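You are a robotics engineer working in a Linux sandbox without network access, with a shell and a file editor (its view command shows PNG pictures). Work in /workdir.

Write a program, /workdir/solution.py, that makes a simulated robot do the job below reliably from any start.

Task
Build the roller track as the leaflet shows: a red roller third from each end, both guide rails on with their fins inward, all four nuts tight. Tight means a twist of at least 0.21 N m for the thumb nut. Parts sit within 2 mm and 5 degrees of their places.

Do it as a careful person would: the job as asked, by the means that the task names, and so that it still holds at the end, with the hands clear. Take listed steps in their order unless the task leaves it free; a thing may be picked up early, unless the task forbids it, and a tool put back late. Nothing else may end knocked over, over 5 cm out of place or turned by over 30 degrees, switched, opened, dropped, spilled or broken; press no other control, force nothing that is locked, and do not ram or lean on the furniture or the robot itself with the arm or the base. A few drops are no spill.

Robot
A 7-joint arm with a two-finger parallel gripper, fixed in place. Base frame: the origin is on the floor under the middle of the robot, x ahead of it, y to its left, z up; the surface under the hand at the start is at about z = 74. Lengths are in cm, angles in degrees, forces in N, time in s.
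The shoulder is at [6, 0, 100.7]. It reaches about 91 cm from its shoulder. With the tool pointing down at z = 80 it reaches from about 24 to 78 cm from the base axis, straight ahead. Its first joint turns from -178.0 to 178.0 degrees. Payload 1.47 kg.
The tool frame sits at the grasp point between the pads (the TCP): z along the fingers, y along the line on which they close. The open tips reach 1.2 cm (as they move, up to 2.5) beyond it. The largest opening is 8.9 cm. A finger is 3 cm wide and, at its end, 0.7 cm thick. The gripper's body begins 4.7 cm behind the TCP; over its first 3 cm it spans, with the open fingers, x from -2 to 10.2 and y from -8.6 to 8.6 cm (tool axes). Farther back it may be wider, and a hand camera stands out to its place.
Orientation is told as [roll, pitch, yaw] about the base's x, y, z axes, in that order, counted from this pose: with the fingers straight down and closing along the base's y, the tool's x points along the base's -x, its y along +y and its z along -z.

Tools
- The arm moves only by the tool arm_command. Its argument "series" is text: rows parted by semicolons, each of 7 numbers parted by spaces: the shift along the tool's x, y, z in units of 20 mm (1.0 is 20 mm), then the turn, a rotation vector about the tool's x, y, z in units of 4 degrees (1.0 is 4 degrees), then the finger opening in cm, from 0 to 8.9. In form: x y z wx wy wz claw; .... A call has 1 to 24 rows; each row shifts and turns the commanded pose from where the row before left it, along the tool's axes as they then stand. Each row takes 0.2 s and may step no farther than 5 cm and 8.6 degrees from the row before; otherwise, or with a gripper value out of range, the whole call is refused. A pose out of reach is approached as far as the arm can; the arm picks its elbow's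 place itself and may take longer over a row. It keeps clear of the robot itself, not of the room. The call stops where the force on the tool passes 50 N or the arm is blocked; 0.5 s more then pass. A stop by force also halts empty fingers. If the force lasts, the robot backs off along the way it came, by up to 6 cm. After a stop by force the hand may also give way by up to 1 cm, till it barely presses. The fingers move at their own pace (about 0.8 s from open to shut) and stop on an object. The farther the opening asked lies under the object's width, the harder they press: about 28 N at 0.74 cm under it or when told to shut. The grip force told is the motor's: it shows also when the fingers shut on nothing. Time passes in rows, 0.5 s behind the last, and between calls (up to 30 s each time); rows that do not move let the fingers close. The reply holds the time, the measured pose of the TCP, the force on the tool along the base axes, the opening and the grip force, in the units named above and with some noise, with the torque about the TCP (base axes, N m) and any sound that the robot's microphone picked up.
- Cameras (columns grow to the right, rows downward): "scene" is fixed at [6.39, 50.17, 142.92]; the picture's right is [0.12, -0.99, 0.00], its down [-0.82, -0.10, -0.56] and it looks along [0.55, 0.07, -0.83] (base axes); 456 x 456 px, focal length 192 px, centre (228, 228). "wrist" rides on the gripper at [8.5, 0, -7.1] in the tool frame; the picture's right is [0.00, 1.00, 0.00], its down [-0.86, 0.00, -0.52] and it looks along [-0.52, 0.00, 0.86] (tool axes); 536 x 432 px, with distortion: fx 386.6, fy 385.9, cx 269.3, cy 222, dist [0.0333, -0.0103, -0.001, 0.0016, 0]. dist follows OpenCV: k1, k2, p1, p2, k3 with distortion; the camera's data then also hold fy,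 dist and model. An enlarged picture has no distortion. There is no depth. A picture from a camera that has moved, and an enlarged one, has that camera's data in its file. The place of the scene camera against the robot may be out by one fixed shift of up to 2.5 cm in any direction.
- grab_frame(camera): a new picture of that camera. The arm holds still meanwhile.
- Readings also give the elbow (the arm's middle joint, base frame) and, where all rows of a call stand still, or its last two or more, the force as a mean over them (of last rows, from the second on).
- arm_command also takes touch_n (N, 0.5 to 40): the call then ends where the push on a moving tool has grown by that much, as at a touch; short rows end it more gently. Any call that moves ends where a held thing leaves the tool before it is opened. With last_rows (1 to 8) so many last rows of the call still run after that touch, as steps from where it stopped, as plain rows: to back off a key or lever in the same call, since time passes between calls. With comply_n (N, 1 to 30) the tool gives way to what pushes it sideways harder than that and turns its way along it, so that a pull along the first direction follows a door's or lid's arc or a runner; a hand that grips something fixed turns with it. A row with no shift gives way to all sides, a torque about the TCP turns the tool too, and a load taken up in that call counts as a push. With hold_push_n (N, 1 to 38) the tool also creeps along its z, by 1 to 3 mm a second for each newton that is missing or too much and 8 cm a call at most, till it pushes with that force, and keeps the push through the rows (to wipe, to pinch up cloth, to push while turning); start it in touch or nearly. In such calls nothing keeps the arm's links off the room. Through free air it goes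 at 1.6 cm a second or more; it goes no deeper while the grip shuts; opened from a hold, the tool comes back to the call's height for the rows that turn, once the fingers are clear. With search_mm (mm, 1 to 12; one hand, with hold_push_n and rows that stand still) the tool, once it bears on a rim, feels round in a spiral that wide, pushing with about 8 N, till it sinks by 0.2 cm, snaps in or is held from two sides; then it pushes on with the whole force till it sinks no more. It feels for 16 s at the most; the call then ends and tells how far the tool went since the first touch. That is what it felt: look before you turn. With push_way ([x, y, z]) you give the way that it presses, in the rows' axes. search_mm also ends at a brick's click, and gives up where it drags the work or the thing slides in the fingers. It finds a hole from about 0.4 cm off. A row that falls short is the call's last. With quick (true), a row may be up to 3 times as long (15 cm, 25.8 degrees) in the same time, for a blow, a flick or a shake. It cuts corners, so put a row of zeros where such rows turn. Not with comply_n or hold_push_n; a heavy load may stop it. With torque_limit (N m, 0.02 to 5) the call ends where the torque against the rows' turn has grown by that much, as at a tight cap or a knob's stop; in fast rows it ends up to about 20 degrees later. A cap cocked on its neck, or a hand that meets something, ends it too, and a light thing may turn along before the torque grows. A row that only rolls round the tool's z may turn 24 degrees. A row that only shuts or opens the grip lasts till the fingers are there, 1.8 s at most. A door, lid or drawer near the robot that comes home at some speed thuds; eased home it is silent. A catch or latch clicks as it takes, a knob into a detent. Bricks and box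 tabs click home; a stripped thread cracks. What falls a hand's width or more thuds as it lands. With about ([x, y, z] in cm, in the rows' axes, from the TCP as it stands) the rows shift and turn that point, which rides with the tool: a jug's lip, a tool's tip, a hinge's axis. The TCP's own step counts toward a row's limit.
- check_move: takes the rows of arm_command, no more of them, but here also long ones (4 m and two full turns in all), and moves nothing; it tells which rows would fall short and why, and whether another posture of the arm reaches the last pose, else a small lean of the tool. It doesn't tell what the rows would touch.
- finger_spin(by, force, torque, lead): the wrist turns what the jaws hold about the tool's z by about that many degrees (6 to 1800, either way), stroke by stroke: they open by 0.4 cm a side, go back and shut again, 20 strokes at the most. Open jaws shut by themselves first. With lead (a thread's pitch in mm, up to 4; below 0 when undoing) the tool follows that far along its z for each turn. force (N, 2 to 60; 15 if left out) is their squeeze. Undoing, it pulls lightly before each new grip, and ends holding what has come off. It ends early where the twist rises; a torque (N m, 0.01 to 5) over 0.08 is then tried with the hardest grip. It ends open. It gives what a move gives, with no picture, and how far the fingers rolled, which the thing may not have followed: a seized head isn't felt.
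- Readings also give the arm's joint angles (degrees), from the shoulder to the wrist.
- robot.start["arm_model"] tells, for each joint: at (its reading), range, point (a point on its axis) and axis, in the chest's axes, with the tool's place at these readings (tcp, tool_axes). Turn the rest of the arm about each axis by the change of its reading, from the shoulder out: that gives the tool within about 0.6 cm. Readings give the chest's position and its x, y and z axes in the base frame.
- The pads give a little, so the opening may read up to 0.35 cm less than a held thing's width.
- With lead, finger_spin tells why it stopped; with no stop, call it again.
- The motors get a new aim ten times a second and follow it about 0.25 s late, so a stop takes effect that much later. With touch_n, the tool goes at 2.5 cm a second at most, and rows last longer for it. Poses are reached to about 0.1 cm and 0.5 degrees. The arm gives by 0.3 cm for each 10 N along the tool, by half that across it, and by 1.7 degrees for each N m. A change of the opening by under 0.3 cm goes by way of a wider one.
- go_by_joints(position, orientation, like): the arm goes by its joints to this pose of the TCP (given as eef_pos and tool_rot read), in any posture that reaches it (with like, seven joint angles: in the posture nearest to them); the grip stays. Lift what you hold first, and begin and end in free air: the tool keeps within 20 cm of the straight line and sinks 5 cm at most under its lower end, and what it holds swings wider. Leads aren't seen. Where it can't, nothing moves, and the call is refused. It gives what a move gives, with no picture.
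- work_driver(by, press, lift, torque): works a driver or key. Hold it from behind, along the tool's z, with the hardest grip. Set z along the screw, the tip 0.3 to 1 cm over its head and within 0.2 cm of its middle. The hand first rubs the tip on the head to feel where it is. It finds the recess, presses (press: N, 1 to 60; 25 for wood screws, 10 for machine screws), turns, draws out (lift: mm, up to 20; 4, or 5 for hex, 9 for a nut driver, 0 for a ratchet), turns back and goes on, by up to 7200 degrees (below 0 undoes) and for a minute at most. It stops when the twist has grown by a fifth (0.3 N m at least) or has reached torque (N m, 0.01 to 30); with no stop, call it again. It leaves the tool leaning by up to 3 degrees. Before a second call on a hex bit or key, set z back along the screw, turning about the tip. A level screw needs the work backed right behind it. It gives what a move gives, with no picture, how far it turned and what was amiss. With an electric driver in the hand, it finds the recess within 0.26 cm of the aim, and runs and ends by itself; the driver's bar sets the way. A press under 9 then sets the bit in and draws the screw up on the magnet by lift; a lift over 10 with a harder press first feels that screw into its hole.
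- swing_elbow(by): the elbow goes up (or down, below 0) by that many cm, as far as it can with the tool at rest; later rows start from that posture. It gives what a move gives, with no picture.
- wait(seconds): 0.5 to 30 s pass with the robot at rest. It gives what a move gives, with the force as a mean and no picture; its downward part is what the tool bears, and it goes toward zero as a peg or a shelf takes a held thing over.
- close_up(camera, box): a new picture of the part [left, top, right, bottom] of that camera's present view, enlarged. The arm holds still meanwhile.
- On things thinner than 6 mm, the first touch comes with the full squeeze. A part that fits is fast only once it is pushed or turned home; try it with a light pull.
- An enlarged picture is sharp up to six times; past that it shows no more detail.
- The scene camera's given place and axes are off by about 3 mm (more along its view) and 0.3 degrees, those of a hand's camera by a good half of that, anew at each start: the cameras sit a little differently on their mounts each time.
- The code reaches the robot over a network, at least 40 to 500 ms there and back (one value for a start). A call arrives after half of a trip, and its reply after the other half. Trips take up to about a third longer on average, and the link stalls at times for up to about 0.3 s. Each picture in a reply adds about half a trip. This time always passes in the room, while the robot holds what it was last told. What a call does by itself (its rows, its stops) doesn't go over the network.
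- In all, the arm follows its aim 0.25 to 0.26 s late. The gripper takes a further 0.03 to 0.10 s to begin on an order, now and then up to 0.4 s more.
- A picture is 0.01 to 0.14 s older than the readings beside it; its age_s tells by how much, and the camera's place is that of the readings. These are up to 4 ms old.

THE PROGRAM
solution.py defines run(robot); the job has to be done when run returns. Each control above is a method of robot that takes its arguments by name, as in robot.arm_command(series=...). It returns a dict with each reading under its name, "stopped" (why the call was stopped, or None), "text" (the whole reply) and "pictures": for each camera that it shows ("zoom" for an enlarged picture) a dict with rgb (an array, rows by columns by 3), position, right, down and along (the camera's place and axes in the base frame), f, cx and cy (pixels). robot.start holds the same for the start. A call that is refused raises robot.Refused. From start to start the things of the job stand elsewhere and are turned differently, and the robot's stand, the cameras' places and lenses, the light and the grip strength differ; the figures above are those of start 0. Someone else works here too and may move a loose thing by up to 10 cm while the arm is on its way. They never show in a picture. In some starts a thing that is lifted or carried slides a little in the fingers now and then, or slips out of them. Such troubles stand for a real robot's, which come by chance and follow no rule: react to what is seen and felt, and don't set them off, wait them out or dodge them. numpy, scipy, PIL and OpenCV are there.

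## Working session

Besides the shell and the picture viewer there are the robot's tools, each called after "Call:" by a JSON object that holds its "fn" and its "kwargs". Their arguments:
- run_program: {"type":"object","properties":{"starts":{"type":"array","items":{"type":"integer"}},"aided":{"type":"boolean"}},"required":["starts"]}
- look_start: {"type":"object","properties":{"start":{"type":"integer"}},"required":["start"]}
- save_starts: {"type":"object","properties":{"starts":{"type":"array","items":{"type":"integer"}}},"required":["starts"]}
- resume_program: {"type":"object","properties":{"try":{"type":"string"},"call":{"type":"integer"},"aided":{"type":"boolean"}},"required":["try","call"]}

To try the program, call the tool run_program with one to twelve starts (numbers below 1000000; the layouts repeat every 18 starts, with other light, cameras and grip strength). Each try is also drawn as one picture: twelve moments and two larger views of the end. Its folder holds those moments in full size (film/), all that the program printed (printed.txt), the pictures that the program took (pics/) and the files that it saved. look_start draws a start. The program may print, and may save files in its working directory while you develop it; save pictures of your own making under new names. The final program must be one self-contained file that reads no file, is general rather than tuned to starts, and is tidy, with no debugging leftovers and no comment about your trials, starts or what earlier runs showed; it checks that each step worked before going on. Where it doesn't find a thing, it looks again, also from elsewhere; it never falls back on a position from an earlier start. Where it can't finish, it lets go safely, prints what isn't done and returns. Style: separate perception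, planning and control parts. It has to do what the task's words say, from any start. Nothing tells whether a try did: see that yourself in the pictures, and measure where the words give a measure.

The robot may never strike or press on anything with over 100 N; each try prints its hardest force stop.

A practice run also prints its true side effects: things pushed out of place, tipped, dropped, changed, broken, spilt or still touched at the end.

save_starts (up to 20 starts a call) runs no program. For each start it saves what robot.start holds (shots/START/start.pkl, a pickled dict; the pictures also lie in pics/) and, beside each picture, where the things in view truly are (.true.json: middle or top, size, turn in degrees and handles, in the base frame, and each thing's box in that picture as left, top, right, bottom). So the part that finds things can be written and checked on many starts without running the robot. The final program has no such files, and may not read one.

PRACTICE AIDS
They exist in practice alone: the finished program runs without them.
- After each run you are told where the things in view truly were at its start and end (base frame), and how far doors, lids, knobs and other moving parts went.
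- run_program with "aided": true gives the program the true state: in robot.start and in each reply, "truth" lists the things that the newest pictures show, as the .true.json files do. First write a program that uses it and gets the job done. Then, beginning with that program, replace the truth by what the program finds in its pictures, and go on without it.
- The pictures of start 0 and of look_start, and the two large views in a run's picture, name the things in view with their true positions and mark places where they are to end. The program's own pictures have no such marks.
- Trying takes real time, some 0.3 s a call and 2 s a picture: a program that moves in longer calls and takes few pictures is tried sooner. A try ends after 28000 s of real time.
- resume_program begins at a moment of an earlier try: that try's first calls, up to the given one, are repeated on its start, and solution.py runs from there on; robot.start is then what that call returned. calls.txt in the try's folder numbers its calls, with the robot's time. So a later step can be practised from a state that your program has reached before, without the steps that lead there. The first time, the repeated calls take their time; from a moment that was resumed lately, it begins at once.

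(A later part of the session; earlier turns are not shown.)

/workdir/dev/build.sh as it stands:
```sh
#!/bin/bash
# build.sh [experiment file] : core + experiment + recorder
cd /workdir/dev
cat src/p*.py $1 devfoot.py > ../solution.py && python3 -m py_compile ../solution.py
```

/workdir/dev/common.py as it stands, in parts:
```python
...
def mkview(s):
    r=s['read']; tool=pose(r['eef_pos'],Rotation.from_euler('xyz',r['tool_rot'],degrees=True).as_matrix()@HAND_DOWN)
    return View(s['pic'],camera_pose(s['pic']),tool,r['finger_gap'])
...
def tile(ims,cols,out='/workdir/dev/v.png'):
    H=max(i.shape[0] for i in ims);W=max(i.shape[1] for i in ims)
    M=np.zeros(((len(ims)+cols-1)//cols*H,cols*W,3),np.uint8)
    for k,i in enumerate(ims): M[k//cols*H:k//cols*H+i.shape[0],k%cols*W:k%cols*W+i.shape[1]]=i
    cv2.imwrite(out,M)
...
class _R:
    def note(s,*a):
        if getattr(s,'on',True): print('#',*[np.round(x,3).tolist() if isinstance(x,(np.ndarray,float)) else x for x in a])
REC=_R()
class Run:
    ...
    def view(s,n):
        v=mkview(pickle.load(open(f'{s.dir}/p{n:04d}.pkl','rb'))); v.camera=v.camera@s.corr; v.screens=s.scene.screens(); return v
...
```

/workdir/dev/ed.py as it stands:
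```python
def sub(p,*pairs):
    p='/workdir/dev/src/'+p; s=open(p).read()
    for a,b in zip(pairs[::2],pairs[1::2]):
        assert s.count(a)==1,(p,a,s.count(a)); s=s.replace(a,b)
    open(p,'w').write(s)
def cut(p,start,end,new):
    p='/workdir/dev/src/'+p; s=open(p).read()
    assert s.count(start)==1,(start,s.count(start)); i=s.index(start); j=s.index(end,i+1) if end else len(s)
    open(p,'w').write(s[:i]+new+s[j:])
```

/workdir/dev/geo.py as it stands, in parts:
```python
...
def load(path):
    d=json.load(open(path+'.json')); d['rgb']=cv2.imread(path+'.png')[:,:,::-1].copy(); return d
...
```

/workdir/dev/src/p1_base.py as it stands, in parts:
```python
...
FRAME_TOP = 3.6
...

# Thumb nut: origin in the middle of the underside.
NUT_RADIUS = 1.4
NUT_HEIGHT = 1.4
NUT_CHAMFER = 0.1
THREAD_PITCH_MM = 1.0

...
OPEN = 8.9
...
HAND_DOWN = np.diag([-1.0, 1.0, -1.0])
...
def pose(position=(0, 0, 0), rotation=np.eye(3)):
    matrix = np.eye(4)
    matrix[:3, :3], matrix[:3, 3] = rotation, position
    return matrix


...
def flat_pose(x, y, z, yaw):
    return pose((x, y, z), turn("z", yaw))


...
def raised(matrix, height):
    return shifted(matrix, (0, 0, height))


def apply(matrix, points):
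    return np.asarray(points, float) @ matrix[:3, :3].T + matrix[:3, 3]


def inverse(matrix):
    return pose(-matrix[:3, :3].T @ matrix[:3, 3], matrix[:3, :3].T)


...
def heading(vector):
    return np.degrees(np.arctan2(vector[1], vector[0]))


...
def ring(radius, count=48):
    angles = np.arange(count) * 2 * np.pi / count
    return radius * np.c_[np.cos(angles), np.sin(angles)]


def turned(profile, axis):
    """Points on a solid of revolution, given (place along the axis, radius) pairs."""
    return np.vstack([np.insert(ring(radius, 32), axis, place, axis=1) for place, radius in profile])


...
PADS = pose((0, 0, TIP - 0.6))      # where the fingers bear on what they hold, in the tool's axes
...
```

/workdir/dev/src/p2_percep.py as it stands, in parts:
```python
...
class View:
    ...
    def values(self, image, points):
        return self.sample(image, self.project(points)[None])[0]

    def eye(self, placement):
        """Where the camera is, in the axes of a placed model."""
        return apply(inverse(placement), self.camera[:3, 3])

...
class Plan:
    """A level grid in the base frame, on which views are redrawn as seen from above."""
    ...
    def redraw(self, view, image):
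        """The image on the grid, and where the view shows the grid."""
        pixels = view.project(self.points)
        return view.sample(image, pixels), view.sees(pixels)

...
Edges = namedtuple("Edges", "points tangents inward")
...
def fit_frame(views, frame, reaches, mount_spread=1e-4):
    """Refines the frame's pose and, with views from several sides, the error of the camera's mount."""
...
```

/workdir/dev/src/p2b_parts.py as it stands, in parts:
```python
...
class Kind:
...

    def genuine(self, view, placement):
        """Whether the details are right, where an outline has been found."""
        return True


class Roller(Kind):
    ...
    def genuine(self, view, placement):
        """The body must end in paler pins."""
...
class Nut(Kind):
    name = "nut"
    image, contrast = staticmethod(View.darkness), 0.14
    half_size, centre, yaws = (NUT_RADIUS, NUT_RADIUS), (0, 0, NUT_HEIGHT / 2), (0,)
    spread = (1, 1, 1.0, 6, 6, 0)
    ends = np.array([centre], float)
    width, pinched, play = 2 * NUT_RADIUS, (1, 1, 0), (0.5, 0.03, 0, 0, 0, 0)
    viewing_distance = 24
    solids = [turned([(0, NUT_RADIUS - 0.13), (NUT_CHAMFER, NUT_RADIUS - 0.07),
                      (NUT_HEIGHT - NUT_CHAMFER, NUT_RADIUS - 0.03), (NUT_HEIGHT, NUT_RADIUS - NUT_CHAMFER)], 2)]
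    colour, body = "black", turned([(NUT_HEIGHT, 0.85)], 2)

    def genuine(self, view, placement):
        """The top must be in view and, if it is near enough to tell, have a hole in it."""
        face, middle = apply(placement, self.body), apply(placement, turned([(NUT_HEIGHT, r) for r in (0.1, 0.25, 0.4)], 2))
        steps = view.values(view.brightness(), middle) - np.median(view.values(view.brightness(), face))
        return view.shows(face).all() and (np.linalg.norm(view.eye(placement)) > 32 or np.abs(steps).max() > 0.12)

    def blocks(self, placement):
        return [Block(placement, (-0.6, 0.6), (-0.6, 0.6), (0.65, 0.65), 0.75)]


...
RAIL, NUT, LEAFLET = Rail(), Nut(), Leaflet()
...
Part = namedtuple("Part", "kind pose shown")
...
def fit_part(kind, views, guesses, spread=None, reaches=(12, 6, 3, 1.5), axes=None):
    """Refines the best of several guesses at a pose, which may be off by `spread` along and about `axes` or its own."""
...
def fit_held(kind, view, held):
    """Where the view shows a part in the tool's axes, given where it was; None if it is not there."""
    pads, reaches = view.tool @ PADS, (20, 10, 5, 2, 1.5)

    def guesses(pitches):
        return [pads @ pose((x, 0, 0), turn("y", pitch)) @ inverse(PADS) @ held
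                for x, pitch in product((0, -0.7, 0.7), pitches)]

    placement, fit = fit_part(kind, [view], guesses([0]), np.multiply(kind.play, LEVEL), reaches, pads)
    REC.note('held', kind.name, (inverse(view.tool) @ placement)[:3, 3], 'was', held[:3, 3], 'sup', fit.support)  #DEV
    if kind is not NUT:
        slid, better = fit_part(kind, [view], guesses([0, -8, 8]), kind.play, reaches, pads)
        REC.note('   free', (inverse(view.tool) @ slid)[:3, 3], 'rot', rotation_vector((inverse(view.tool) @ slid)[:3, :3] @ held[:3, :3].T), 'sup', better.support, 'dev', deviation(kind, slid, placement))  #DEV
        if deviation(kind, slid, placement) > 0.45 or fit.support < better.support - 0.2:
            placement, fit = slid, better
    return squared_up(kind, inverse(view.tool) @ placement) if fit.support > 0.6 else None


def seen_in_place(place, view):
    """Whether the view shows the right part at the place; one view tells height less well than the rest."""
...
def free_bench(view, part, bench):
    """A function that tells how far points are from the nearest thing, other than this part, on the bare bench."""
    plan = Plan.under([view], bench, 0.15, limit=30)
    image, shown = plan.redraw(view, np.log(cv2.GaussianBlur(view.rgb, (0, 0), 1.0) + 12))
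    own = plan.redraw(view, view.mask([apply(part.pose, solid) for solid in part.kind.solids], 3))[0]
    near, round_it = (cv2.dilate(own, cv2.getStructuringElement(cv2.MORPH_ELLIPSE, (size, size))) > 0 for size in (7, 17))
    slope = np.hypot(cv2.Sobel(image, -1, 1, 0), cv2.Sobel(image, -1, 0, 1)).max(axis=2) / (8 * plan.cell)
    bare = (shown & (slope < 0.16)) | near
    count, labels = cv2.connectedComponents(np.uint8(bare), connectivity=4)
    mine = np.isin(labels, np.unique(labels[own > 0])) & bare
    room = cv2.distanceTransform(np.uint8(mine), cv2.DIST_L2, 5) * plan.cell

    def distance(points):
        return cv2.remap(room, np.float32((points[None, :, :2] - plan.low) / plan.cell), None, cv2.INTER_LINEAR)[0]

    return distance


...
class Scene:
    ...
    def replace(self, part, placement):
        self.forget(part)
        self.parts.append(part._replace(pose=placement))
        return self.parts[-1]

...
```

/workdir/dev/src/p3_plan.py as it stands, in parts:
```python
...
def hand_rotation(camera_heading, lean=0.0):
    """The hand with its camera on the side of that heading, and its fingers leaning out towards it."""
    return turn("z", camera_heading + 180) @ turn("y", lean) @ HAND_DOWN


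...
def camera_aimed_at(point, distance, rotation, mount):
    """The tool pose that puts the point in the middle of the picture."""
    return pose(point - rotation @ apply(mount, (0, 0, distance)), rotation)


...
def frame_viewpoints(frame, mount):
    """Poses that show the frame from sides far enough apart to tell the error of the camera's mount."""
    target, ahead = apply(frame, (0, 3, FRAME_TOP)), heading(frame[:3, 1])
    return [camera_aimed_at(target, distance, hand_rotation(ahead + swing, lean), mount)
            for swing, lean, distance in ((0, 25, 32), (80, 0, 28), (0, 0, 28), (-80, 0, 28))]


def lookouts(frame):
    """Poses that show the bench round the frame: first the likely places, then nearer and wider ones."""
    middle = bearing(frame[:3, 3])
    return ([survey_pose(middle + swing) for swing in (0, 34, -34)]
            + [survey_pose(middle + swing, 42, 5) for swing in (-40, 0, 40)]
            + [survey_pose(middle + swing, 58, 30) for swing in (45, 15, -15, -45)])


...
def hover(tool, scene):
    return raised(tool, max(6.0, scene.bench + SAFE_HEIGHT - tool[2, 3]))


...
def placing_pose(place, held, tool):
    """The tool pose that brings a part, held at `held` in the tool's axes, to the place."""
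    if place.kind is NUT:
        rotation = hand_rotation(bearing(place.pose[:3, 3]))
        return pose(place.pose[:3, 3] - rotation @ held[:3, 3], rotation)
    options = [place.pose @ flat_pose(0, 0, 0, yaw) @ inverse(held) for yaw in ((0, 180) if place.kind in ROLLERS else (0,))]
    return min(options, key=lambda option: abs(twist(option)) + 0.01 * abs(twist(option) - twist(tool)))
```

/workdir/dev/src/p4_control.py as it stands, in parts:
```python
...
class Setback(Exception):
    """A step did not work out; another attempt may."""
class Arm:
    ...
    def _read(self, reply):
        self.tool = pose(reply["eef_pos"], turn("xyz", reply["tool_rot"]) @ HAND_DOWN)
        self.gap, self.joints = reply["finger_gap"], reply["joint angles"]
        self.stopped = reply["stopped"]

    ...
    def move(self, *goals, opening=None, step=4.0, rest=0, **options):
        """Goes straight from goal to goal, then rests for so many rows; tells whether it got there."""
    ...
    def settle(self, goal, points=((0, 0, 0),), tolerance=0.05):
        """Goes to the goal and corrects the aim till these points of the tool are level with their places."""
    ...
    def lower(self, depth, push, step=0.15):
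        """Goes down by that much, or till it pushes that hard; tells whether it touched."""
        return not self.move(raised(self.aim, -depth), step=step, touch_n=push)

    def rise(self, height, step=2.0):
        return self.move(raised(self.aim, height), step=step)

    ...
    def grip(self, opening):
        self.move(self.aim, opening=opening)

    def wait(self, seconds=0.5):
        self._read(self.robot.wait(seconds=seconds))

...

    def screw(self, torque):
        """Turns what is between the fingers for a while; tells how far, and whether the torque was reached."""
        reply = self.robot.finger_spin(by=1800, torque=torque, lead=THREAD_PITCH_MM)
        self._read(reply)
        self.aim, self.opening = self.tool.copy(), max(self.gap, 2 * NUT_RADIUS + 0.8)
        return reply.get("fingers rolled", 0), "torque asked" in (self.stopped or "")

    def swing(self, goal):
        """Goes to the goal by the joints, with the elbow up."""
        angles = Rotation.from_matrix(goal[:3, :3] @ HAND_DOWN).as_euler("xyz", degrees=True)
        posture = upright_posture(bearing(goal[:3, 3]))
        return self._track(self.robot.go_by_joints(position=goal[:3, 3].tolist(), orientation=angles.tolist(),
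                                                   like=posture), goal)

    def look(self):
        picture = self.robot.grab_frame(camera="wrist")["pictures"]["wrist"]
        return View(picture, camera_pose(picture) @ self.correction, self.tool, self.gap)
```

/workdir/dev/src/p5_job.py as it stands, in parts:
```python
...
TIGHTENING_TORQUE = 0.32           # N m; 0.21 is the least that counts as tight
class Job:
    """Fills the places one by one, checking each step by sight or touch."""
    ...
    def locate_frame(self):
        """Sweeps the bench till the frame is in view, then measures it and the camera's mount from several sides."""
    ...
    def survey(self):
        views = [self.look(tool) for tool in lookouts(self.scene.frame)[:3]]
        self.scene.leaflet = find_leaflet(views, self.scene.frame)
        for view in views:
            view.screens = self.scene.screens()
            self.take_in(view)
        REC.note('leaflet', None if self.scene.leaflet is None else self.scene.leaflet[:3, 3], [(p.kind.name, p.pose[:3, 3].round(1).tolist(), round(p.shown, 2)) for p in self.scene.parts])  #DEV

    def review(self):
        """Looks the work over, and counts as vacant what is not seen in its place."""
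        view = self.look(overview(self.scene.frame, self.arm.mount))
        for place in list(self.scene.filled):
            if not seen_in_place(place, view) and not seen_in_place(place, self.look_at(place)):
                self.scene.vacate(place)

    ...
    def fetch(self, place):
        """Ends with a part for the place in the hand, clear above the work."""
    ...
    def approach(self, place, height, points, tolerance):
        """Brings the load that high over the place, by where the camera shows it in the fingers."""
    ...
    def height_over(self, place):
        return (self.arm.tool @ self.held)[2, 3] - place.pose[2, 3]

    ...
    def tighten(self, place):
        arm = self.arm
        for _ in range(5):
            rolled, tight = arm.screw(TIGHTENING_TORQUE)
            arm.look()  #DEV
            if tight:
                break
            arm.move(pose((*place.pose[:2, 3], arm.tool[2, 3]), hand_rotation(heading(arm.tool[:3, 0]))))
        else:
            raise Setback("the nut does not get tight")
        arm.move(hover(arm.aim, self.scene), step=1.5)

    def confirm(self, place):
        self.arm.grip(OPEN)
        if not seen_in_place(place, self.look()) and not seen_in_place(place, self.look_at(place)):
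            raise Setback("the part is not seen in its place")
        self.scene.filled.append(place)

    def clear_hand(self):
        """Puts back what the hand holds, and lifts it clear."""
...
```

View /workdir/dev/v.png

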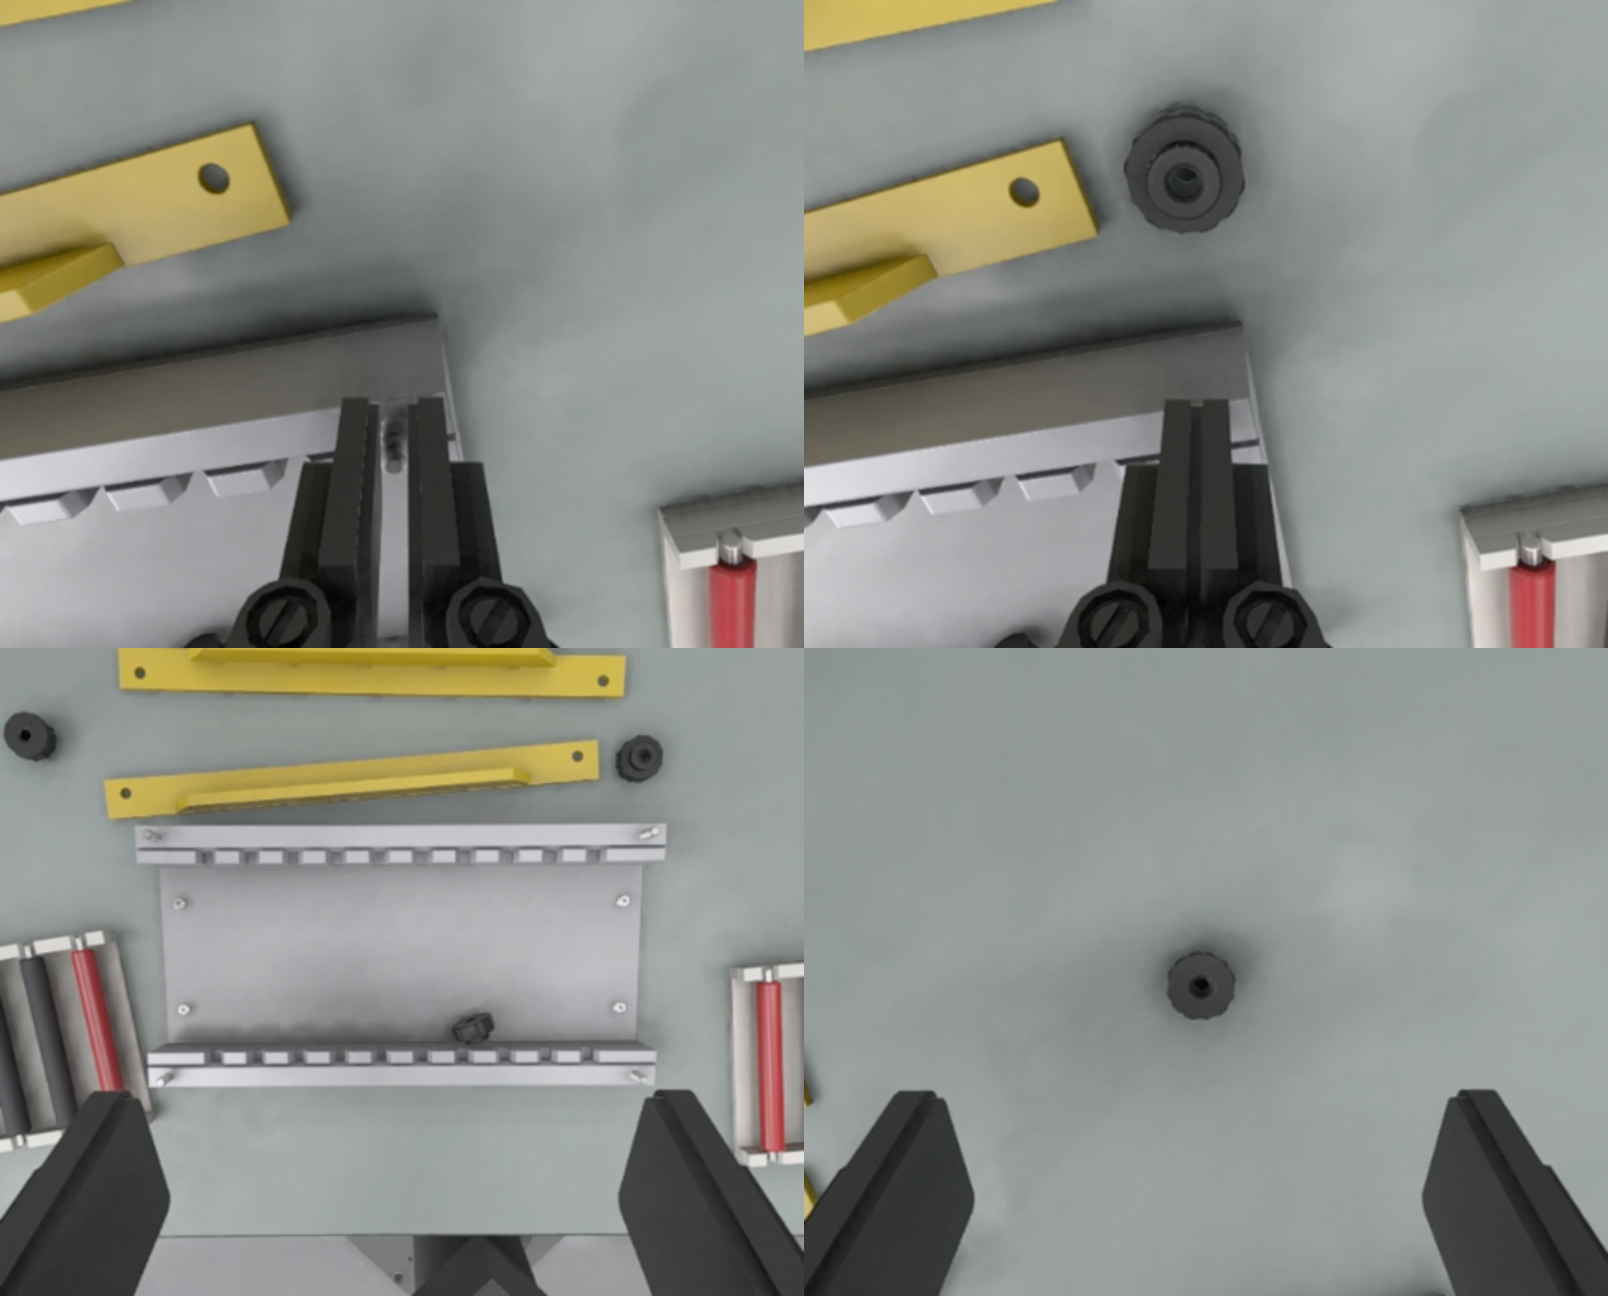

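```bash
cd /workdir/dev; python3 - <<'E'
exec(open('ed.py').read())
sub('p1_base.py','''# Thumb nut: origin in the middle of the underside.
NUT_RADIUS = 1.4
NUT_HEIGHT = 1.4
NUT_CHAMFER = 0.1
''','''# Thumb nut: a knurled head on a collar; origin in the middle of the collar's underside.
NUT_RADIUS = 1.4
NUT_HEIGHT = 1.4
NUT_HOLE_RADIUS = 0.34
COLLAR_RADIUS, COLLAR_HEIGHT = 0.8, 0.52
''')
cut('p2b_parts.py','    solids = [turned([(0, NUT_RADIUS - 0.13)','    def genuine(self, view, placement):\n        """The top must','''    solids = [turned([(COLLAR_HEIGHT, NUT_RADIUS - 0.05), (NUT_HEIGHT - 0.1, NUT_RADIUS - 0.03),
                      (NUT_HEIGHT, NUT_RADIUS - 0.1)], 2),
              turned([(0, COLLAR_RADIUS), (COLLAR_HEIGHT, COLLAR_RADIUS)], 2)]
    colour, body = "black", turned([(NUT_HEIGHT, 0.85)], 2)

    def edges(self, view, placement):
        pieces, outward = [super().edges(view, placement)], np.c_[ring(1, 24), np.zeros(24)]
        if np.linalg.norm(view.eye(placement)) < 20:
            pieces.append(((0, 0, NUT_HEIGHT) + NUT_HOLE_RADIUS * outward, np.cross((0, 0, 1), outward), -outward))
        return Edges(*map(np.vstack, zip(*pieces)))

''')
sub('p2b_parts.py','if fit.support > 0.6 else None','if fit.support > 0.55 else None','(0.5, 0.03, 0, 0, 0, 0)','(0.5, 0.06, 0, 0, 0, 0)')
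cut('p4_control.py','    def screw(','    def swing(','''    def screw(self, torque, by=1800):
        """Turns what is between the fingers for a while; tells how far."""
        reply = self.robot.finger_spin(by=by, torque=torque, lead=THREAD_PITCH_MM)
        self._read(reply)
        self.aim, self.opening = self.tool.copy(), max(self.gap, 2 * NUT_RADIUS + 0.8)
        return reply.get("fingers rolled", 0)

''')
sub('p5_job.py','''            rolled, tight = arm.screw(TIGHTENING_TORQUE)
            arm.look()  #DEV
            if tight:
                break
''','''            arm.screw(TIGHTENING_TORQUE)
            arm.look()  #DEV
            if arm.stopped and "torque asked" in arm.stopped:
                break
            if arm.stopped:
                raise Setback(f"turning the nut ended early: {arm.stopped}")
''')
E
cat > x_nut.py <<'E'

def run(robot):
    job=Job(robot); arm=job.arm
    job.locate_frame(); job.survey()
    job.stages=[job.stages[3]]
    def where(tag,place): REC.note(tag,apply(inverse(place.pose),(arm.tool@job.held)[:3,3]))
    def touch(place,off):
        arm.settle(raised(placing_pose(place._replace(pose=place.pose@pose(off)),job.held,arm.tool),1.2),[job.held[:3,3]],0.05)
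        where('over',place)
        for push in (3,7):
            arm.lower(job.height_over(place)-0.3,push,step=0.1); where('touch',place)
    for k,place in enumerate(job.stages[0]):
        for attempt in range(2):
            try:
                REC.note('=====',place.name,attempt)
                job.fetch(place)
                if k==2:
                    arm.lower(8,3,step=.4); arm.grip(3.9); arm.settle(arm.tool@pose((0.3,0,0))); arm.grip(0); job.held=pose((-.3,0,0))@job.held; arm.rise(7)
                job.approach(place,1.3,[(0,0,0)],0.05)
                if k==0:
                    for off in ((.12,0,0),(-.2,0,0),(0,.28,0)): touch(place,off); arm.rise(0.5)
                if k==1:
                    touch(place,(0.2,-0.25,0))
                    r=robot.arm_command(series='0 0 0 0 0 0 0; 0 0 0 0 0 0 0',hold_push_n=8,search_mm=5); REC.note(r['text'].split('chest axes')[1][40:].replace('\n',' ')); arm._read(r); arm.aim=arm.tool.copy(); where('searched',place)
                    if job.height_over(place)>0.82: arm.rise(.5); touch(place,(0,0,0))
                else: touch(place,(0,0,0))
                arm.look()
                if job.height_over(place)>0.85: arm.rise(2); raise Setback('not in')
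                job.load=None
                if k in (0,3):
                    arm.grip(4.0); arm.wait(1); arm.look()
                    arm.move(pose((*place.pose[:2,3],arm.tool[2,3]),hand_rotation(heading(arm.tool[:3,0]))))
                if k:
                    arm.screw(.32,400); arm.look()
                    arm.move(hover(arm.aim,job.scene)); arm.grip(OPEN); seen_in_place(place,job.look()); job.scene.filled.append(place); break
                job.tighten(place); arm.move(raised(arm.aim,-6),step=1.5)
                for t in (0.25,0.45,0.7):
                    r=robot.finger_spin(by=200,torque=t,lead=1.0); print(t,r['text'].split('chest axes')[1][55:].replace('\n',' ')); arm._read(r); arm.aim=arm.tool.copy()
                arm.move(hover(arm.aim,job.scene))
                job.confirm(place); break
            except Setback as e:
                print(place.name,e); REC.note('SETBACK',str(e)); job.clear_hand()
    job.review()
E
cat > t1.py <<'E'
from common import *
import re
for s in (0,1,5,7):
    R=Run(f'014_start{s}'); L=open(R.dir+'/log.txt').read()
    for n,was in re.findall(r'(\d+) grab_frame[^\n]*\n# held nut \[[^\]]*\] was (\[[^\]]*\])',L)[::3]:
        v=R.view(int(n)); v.screens=[]; fit_held(NUT,v,pose(eval(was),HAND_DOWN))
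E
python3 t1.py; python3 t_scene.py '[0,1,7,12]'; awk '/far left nut 0/,/far left nut 1/' ../runs/014_start0/log.txt | cut -c1-200;  ./build.sh x_nut.py
```

```text
# held nut [0.025, 0.015, 2.757] was [0.001, -0.0, 2.757] sup 0.758
# held nut [-0.108, -0.05, 2.717] was [-0.094, -0.0, 2.717] sup 0.684
# held nut [-0.025, -0.038, 2.787] was [-0.004, 0.0, 2.787] sup 1.0
# held nut [-0.049, -0.032, 2.66] was [-0.032, -0.0, 2.66] sup 0.768
# held nut [-0.0, -0.024, 2.77] was [-0.035, -0.0, 2.77] sup 0.721
# held nut [-0.016, -0.029, 2.78] was [-0.014, -0.0, 2.78] sup 1.0
# held nut [0.023, 0.048, 2.816] was [0.048, -0.0, 2.816] sup 0.894
# held nut [0.043, 0.081, 2.656] was [0.005, -0.0, 2.656] sup 0.696
# held nut [0.011, 0.092, 2.616] was [0.031, -0.0, 2.616] sup 1.0
# held nut [-0.033, -0.056, 2.755] was [-0.038, 0.0, 2.755] sup 0.77
# held nut [0.119, -0.07, 2.765] was [0.063, -0.0, 2.765] sup 0.792
# held nut [0.06, -0.022, 2.675] was [0.058, 0.0, 2.675] sup 0.98
0 red  2/2 0.3 blac 8/8 0.4 rail 2/2 0.4 nut 4/4 0.2 12.6
1 red  2/2 0.2 blac 9/8 0.2 FALSE[32. 17. 76.]0.8 rail 3/2 0.1 FALSE[53. 49. 76.]0.6 nut 4/4 0.1 12.1
7 red  2/2 0.3 blac 8/8 0.3 rail 2/2 0.2 nut 4/4 0.4 12.3
12 red  2/2 0.1 blac 8/8 0.2 rail 3/2 1.9 nut 4/4 0.2 12.6
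# ===== far left nut 0
91 arm_co 16  t 182.7 [26.19, 61.72, 88.77] [0.0, 21.7, -108.4] F [-0.1, -1.4, -0.2] T [0.01, -0.01, -0.04] g 8.89 0.0 J [83, 26, -12, 104, 10, 29, -7]  {'mean force': [-0.13, 0.32, 0.31]}
92 grab_frame {'camera': 'wrist'} 
# hint [26.693, 62.973, 73.973] 1.0 [([33.8, 67.0, 74.0], np.float64(1.0)), ([26.7, 63.0, 74.0], np.float64(1.0))]
93 arm_co 7  t 185.4 [26.75, 63.17, 84.42] [-0.1, -0.3, -108.3] F [-0.7, -0.7, 0.1] T [0.01, -0.01, -0.03] g 8.89 0.0 J [79, 47, -11, 69, 9, 65, -4]  {'mean force': [-0.08, 0.0, -0.01]}
94 grab_frame {'camera': 'wrist'} 
# refit [26.61, 62.888, 73.907] tilt 7.193 dev 0.071
# grasp [26.68, 63.005, 76.723] tw -0.206 lean 0.0 3.9 2.1
95 arm_co 5  t 188.2 [26.75, 63.17, 84.43] [-0.1, -0.3, -108.3] F [0.1, 0.0, 0.0] T [-0.01, 0.0, 0.03] g 3.93 0.2 J [79, 47, -11, 69, 9, 65, -4]  {'mean force': [0.0, -0.19, -0.25]}
96 arm_co 4  t 189.8 [26.78, 63.14, 78.78] [-0.1, -0.4, -108.3] F [-0.3, 0.8, 0.2] T [0.03, 0.03, -0.01] g 3.93 0.0 J [78, 51, -10, 72, 9, 58, -4]  
97 arm_co 2  t 190.9 [26.78, 63.09, 78.8] [-0.3, 0.1, -108.4] F [0.4, -1.4, -0.6] T [0.0, -0.01, 0.01] g 3.93 0.1 J [78, 50, -10, 73, 9, 57, -5]  
98 arm_co 2  t 192.0 [26.66, 63.07, 78.74] [-0.3, 0.1, -108.3] F [-0.2, -0.2, 0.2] T [0.0, 0.01, -0.01] g 3.93 0.0 J [78, 50, -10, 73, 9, 57, -5]  
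99 arm_co 6 {'touch_n': 4} t 193.9 [26.56, 63.05, 76.64] [0.1, 0.2, -108.4] F [0.1, -0.4, -0.5] T [0.0, -0.03, 0.0] g 3.93 0.1 J [78, 52, -10, 74, 9, 55, -4]  
100 arm_co 1  t 195.2 [26.57, 63.04, 76.62] [0.1, 0.2, -108.4] F [-0.5, 0.4, -0.4] T [-0.03, 0.04, -0.01] g 0.0 20.7 J [78, 52, -10, 74, 9, 55, -4]  {'mean force': [0.01, 0.02, -0.04]}
# SETBACK the fingers did not close on the part
101 arm_co 1  t 196.3 [26.57, 63.03, 76.62] [0.1, 0.2, -108.3] F [0.5, -0.1, 0.0] T [0.01, -0.04, -0.01] g 0.59 0.0 J [78, 52, -10, 74, 9, 55, -4]  {'mean force': [-0.13, -0.25, -0.2]}
102 arm_co 6  t 198.2 [26.61, 62.98, 84.48] [0.2, 0.3, -108.3] F [-0.7, 1.1, -0.8] T [0.04, 0.0, -0.01] g 0.59 0.1 J [80, 46, -12, 72, 9, 63, -4]  
# ===== far left nut 1
```

```bash
cd /workdir/dev; cat > t1.py <<'E'
from common import *
import re
REC.on=False
for s in (0,1,5,7):
    R=Run(f'014_start{s}'); L=open(R.dir+'/log.txt').read()
    cal=[int(n) for n in re.findall(r'(\d+) grab_frame',L[:L.index('# frame')])][-4:]
    H=[(int(n),eval(was)) for n,was in re.findall(r'(\d+) grab_frame[^\n]*\n# held nut \[[^\]]*\] was (\[[^\]]*\])',L)]
    raw=lambda n:mkview(pickle.load(open(f'{R.dir}/p{n:04d}.pkl','rb')))
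    for extra in ([],[H[0][0],H[-1][0]],[H[2][0],H[4][0]]):
        f,c,fit=fit_frame([raw(n) for n in cal+extra],R.frame,(10,5,2,1.5),0.25); out=[]
        for n,was in H:
            v=raw(n); v.camera=v.camera@c; h=pose(was,HAND_DOWN)
            p,_=fit_part(NUT,[v],[v.tool@h],(.5,.3,0,0,0,0),(10,5,2,1.5),v.tool@PADS); out.append((inverse(v.tool)@p)[:2,3]-was[:2])
        print(s,extra,fit.values.round(3),round(fit.support,2),'held xy',np.mean(out,0).round(3))
R=Run('014_start0'); ims=[]
for n,p in ((92,flat_pose(26.68,63.0,R.frame[2,3],0)),):
    v=R.view(n); part=Part(NUT,p,1); d=free_bench(v,part,R.frame[2,3]); pl=Plan(p[:2,3]-15,p[:2,3]+15,R.frame[2,3],0.06)
    ims+=[np.uint8(pl.redraw(v,v.rgb)[0][:,:,::-1]),cv2.applyColorMap(np.uint8(np.clip(np.array([d(r) for r in pl.points])*80,0,255)),cv2.COLORMAP_JET)]
R=Run('013_start2')
for n,p in ((355,flat_pose(56.5,-4.44,74,96.8)),(335,flat_pose(62.35,-5,74,-90))):
    v=R.view(n); part=Part(RAIL,p,1); d=free_bench(v,part,R.frame[2,3]); pl=Plan(p[:2,3]-20,p[:2,3]+20,R.frame[2,3],0.08)
    ims+=[np.uint8(pl.redraw(v,v.rgb)[0][:,:,::-1]),cv2.applyColorMap(np.uint8(np.clip(np.array([d(r) for r in pl.points])*80,0,255)),cv2.COLORMAP_JET)]
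tile(ims,2)
E
python3 t1.py
```

```text
0 [] [ 0.    -0.    -0.     0.    -0.098  0.063  0.185  0.071  0.139 -0.161] 0.97 held xy [-0.    -0.035]
0 [28, 164] [-0.012  0.001  0.004 -0.151 -0.067  0.041  0.182  0.034  0.074 -0.021] 0.97 held xy [ 0.018 -0.025]
0 [66, 131] [-0.005  0.001  0.002 -0.026 -0.083  0.031  0.183  0.018  0.111 -0.143] 0.97 held xy [ 0.026 -0.027]
1 [] [ 0.    -0.     0.     0.     0.04   0.078 -0.075 -0.025  0.045 -0.138] 0.97 held xy [-0.032 -0.027]
1 [31, 154] [-0.01   0.    -0.002 -0.038  0.068  0.061 -0.077 -0.052 -0.009 -0.117] 0.97 held xy [-0.018 -0.011]
1 [66, 102] [-0.006  0.003  0.008 -0.01   0.061  0.042 -0.079 -0.083  0.005 -0.142] 0.96 held xy [-0.002 -0.014]
5 [] [ 0.     0.    -0.     0.001  0.249 -0.112  0.403 -0.071  0.004  0.126] 0.96 held xy [0.008 0.071]
5 [31, 175] [-0.005  0.     0.005 -0.025  0.251 -0.094  0.401 -0.041 -0.002  0.154] 0.95 held xy [-0.007  0.071]
5 [69, 106] [ 0.008  0.     0.003  0.083  0.235 -0.097  0.403 -0.047  0.033  0.052] 0.95 held xy [-0.005  0.067]
7 [] [ 0.     0.     0.     0.     0.055  0.222 -0.031  0.086  0.088 -0.077] 0.98 held xy [ 0.015 -0.047]
7 [31, 171] [-0.006 -0.001  0.002 -0.142  0.081  0.242 -0.032  0.119  0.032  0.054] 0.98 held xy [-0.002 -0.038]
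7 [84, 121] [ 0.003  0.     0.004 -0.03   0.069  0.259 -0.028  0.149  0.061 -0.056] 0.97 held xy [-0.015 -0.04 ]
```

View /workdir/dev/v.png

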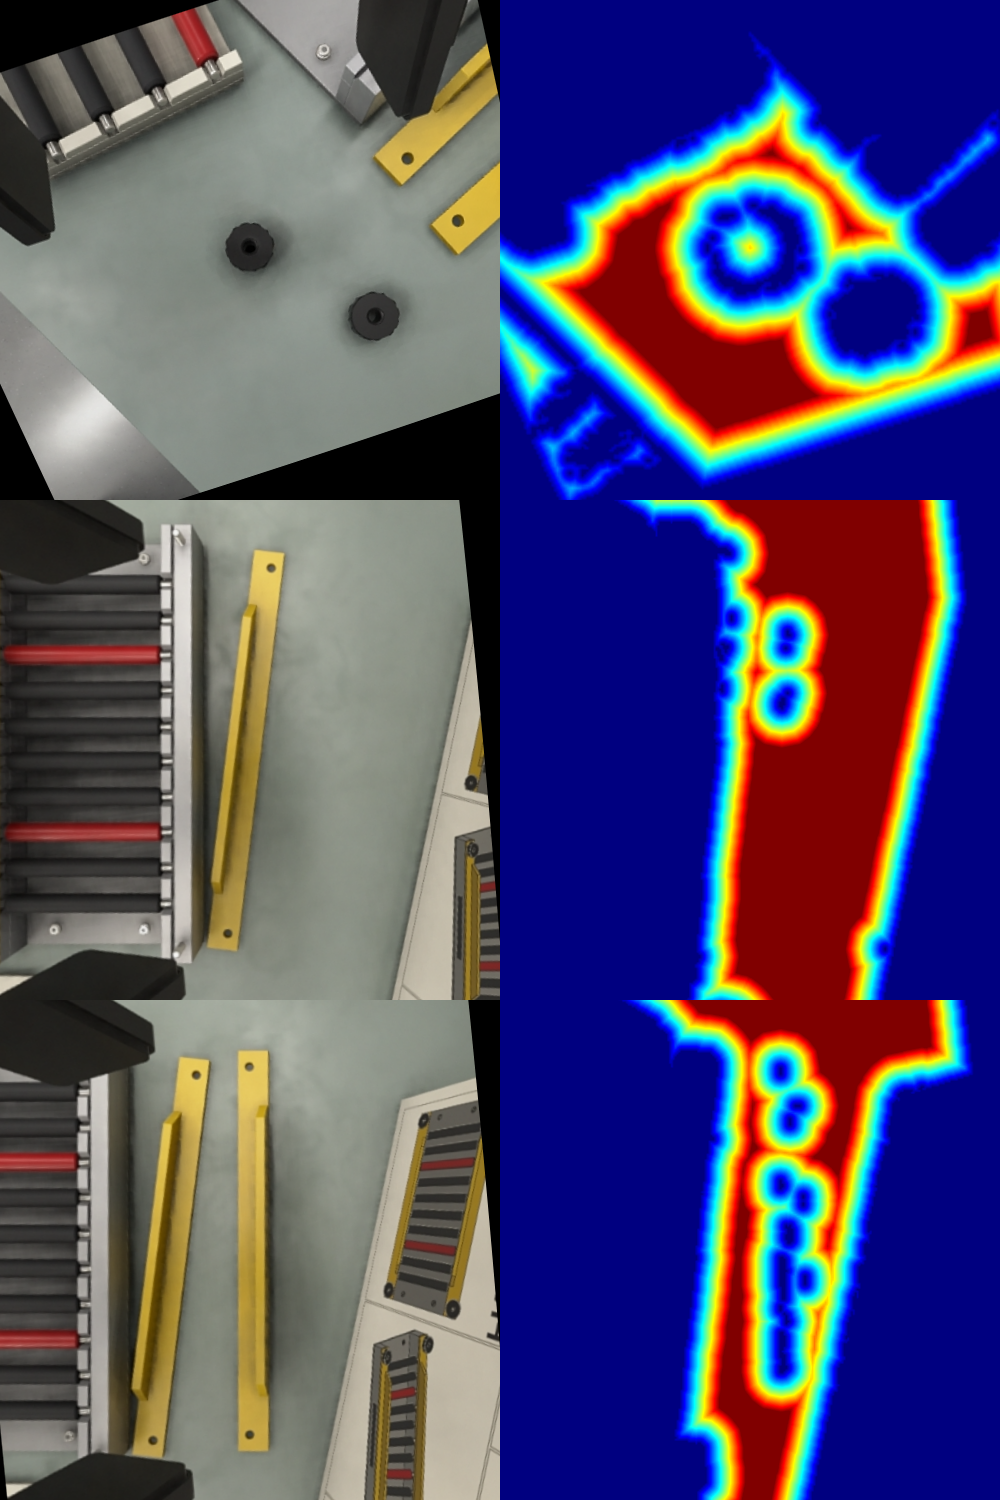

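```bash
cd /workdir/dev; python3 - <<'E'
exec(open('ed.py').read())
sub('p2b_parts.py','''    near, round_it = (cv2.dilate(own, cv2.getStructuringElement(cv2.MORPH_ELLIPSE, (size, size))) > 0 for size in (7, 17))
''','''    near = cv2.dilate(own, cv2.getStructuringElement(cv2.MORPH_ELLIPSE, (7, 7))) > 0
''','(slope < 0.16)','(slope < 0.45)','count, labels = cv2.connectedComponents(np.uint8(bare), connectivity=4)','labels = cv2.connectedComponents(np.uint8(bare), connectivity=4)[1]')
cut('p3_plan.py','    target, ahead = apply(frame, (0, 3','\n\ndef lookouts','''    ahead = heading(frame[:3, 1])
    return [camera_aimed_at(apply(frame, (x, y, FRAME_TOP)), distance, hand_rotation(ahead + swing, lean), mount)
            for x, y, swing, lean, distance in ((0, 3, 0, 25, 32), (0, 3, 80, 0, 28), (-11, 3, 0, 0, 18),
                                                (11, 3, 0, 0, 18), (0, 3, -80, 0, 28))]
''')
E
sed -i '/^for s in (0,1,5,7):/,/held xy/d' t1.py; python3 t1.py; python3 -c "
import cv2; i=cv2.imread('/workdir/dev/v.png'); cv2.imwrite('/workdir/dev/v.png',cv2.resize(i,None,fx=.5,fy=.5))"; ./build.sh x_nut.py
```

```text
(no output)
```

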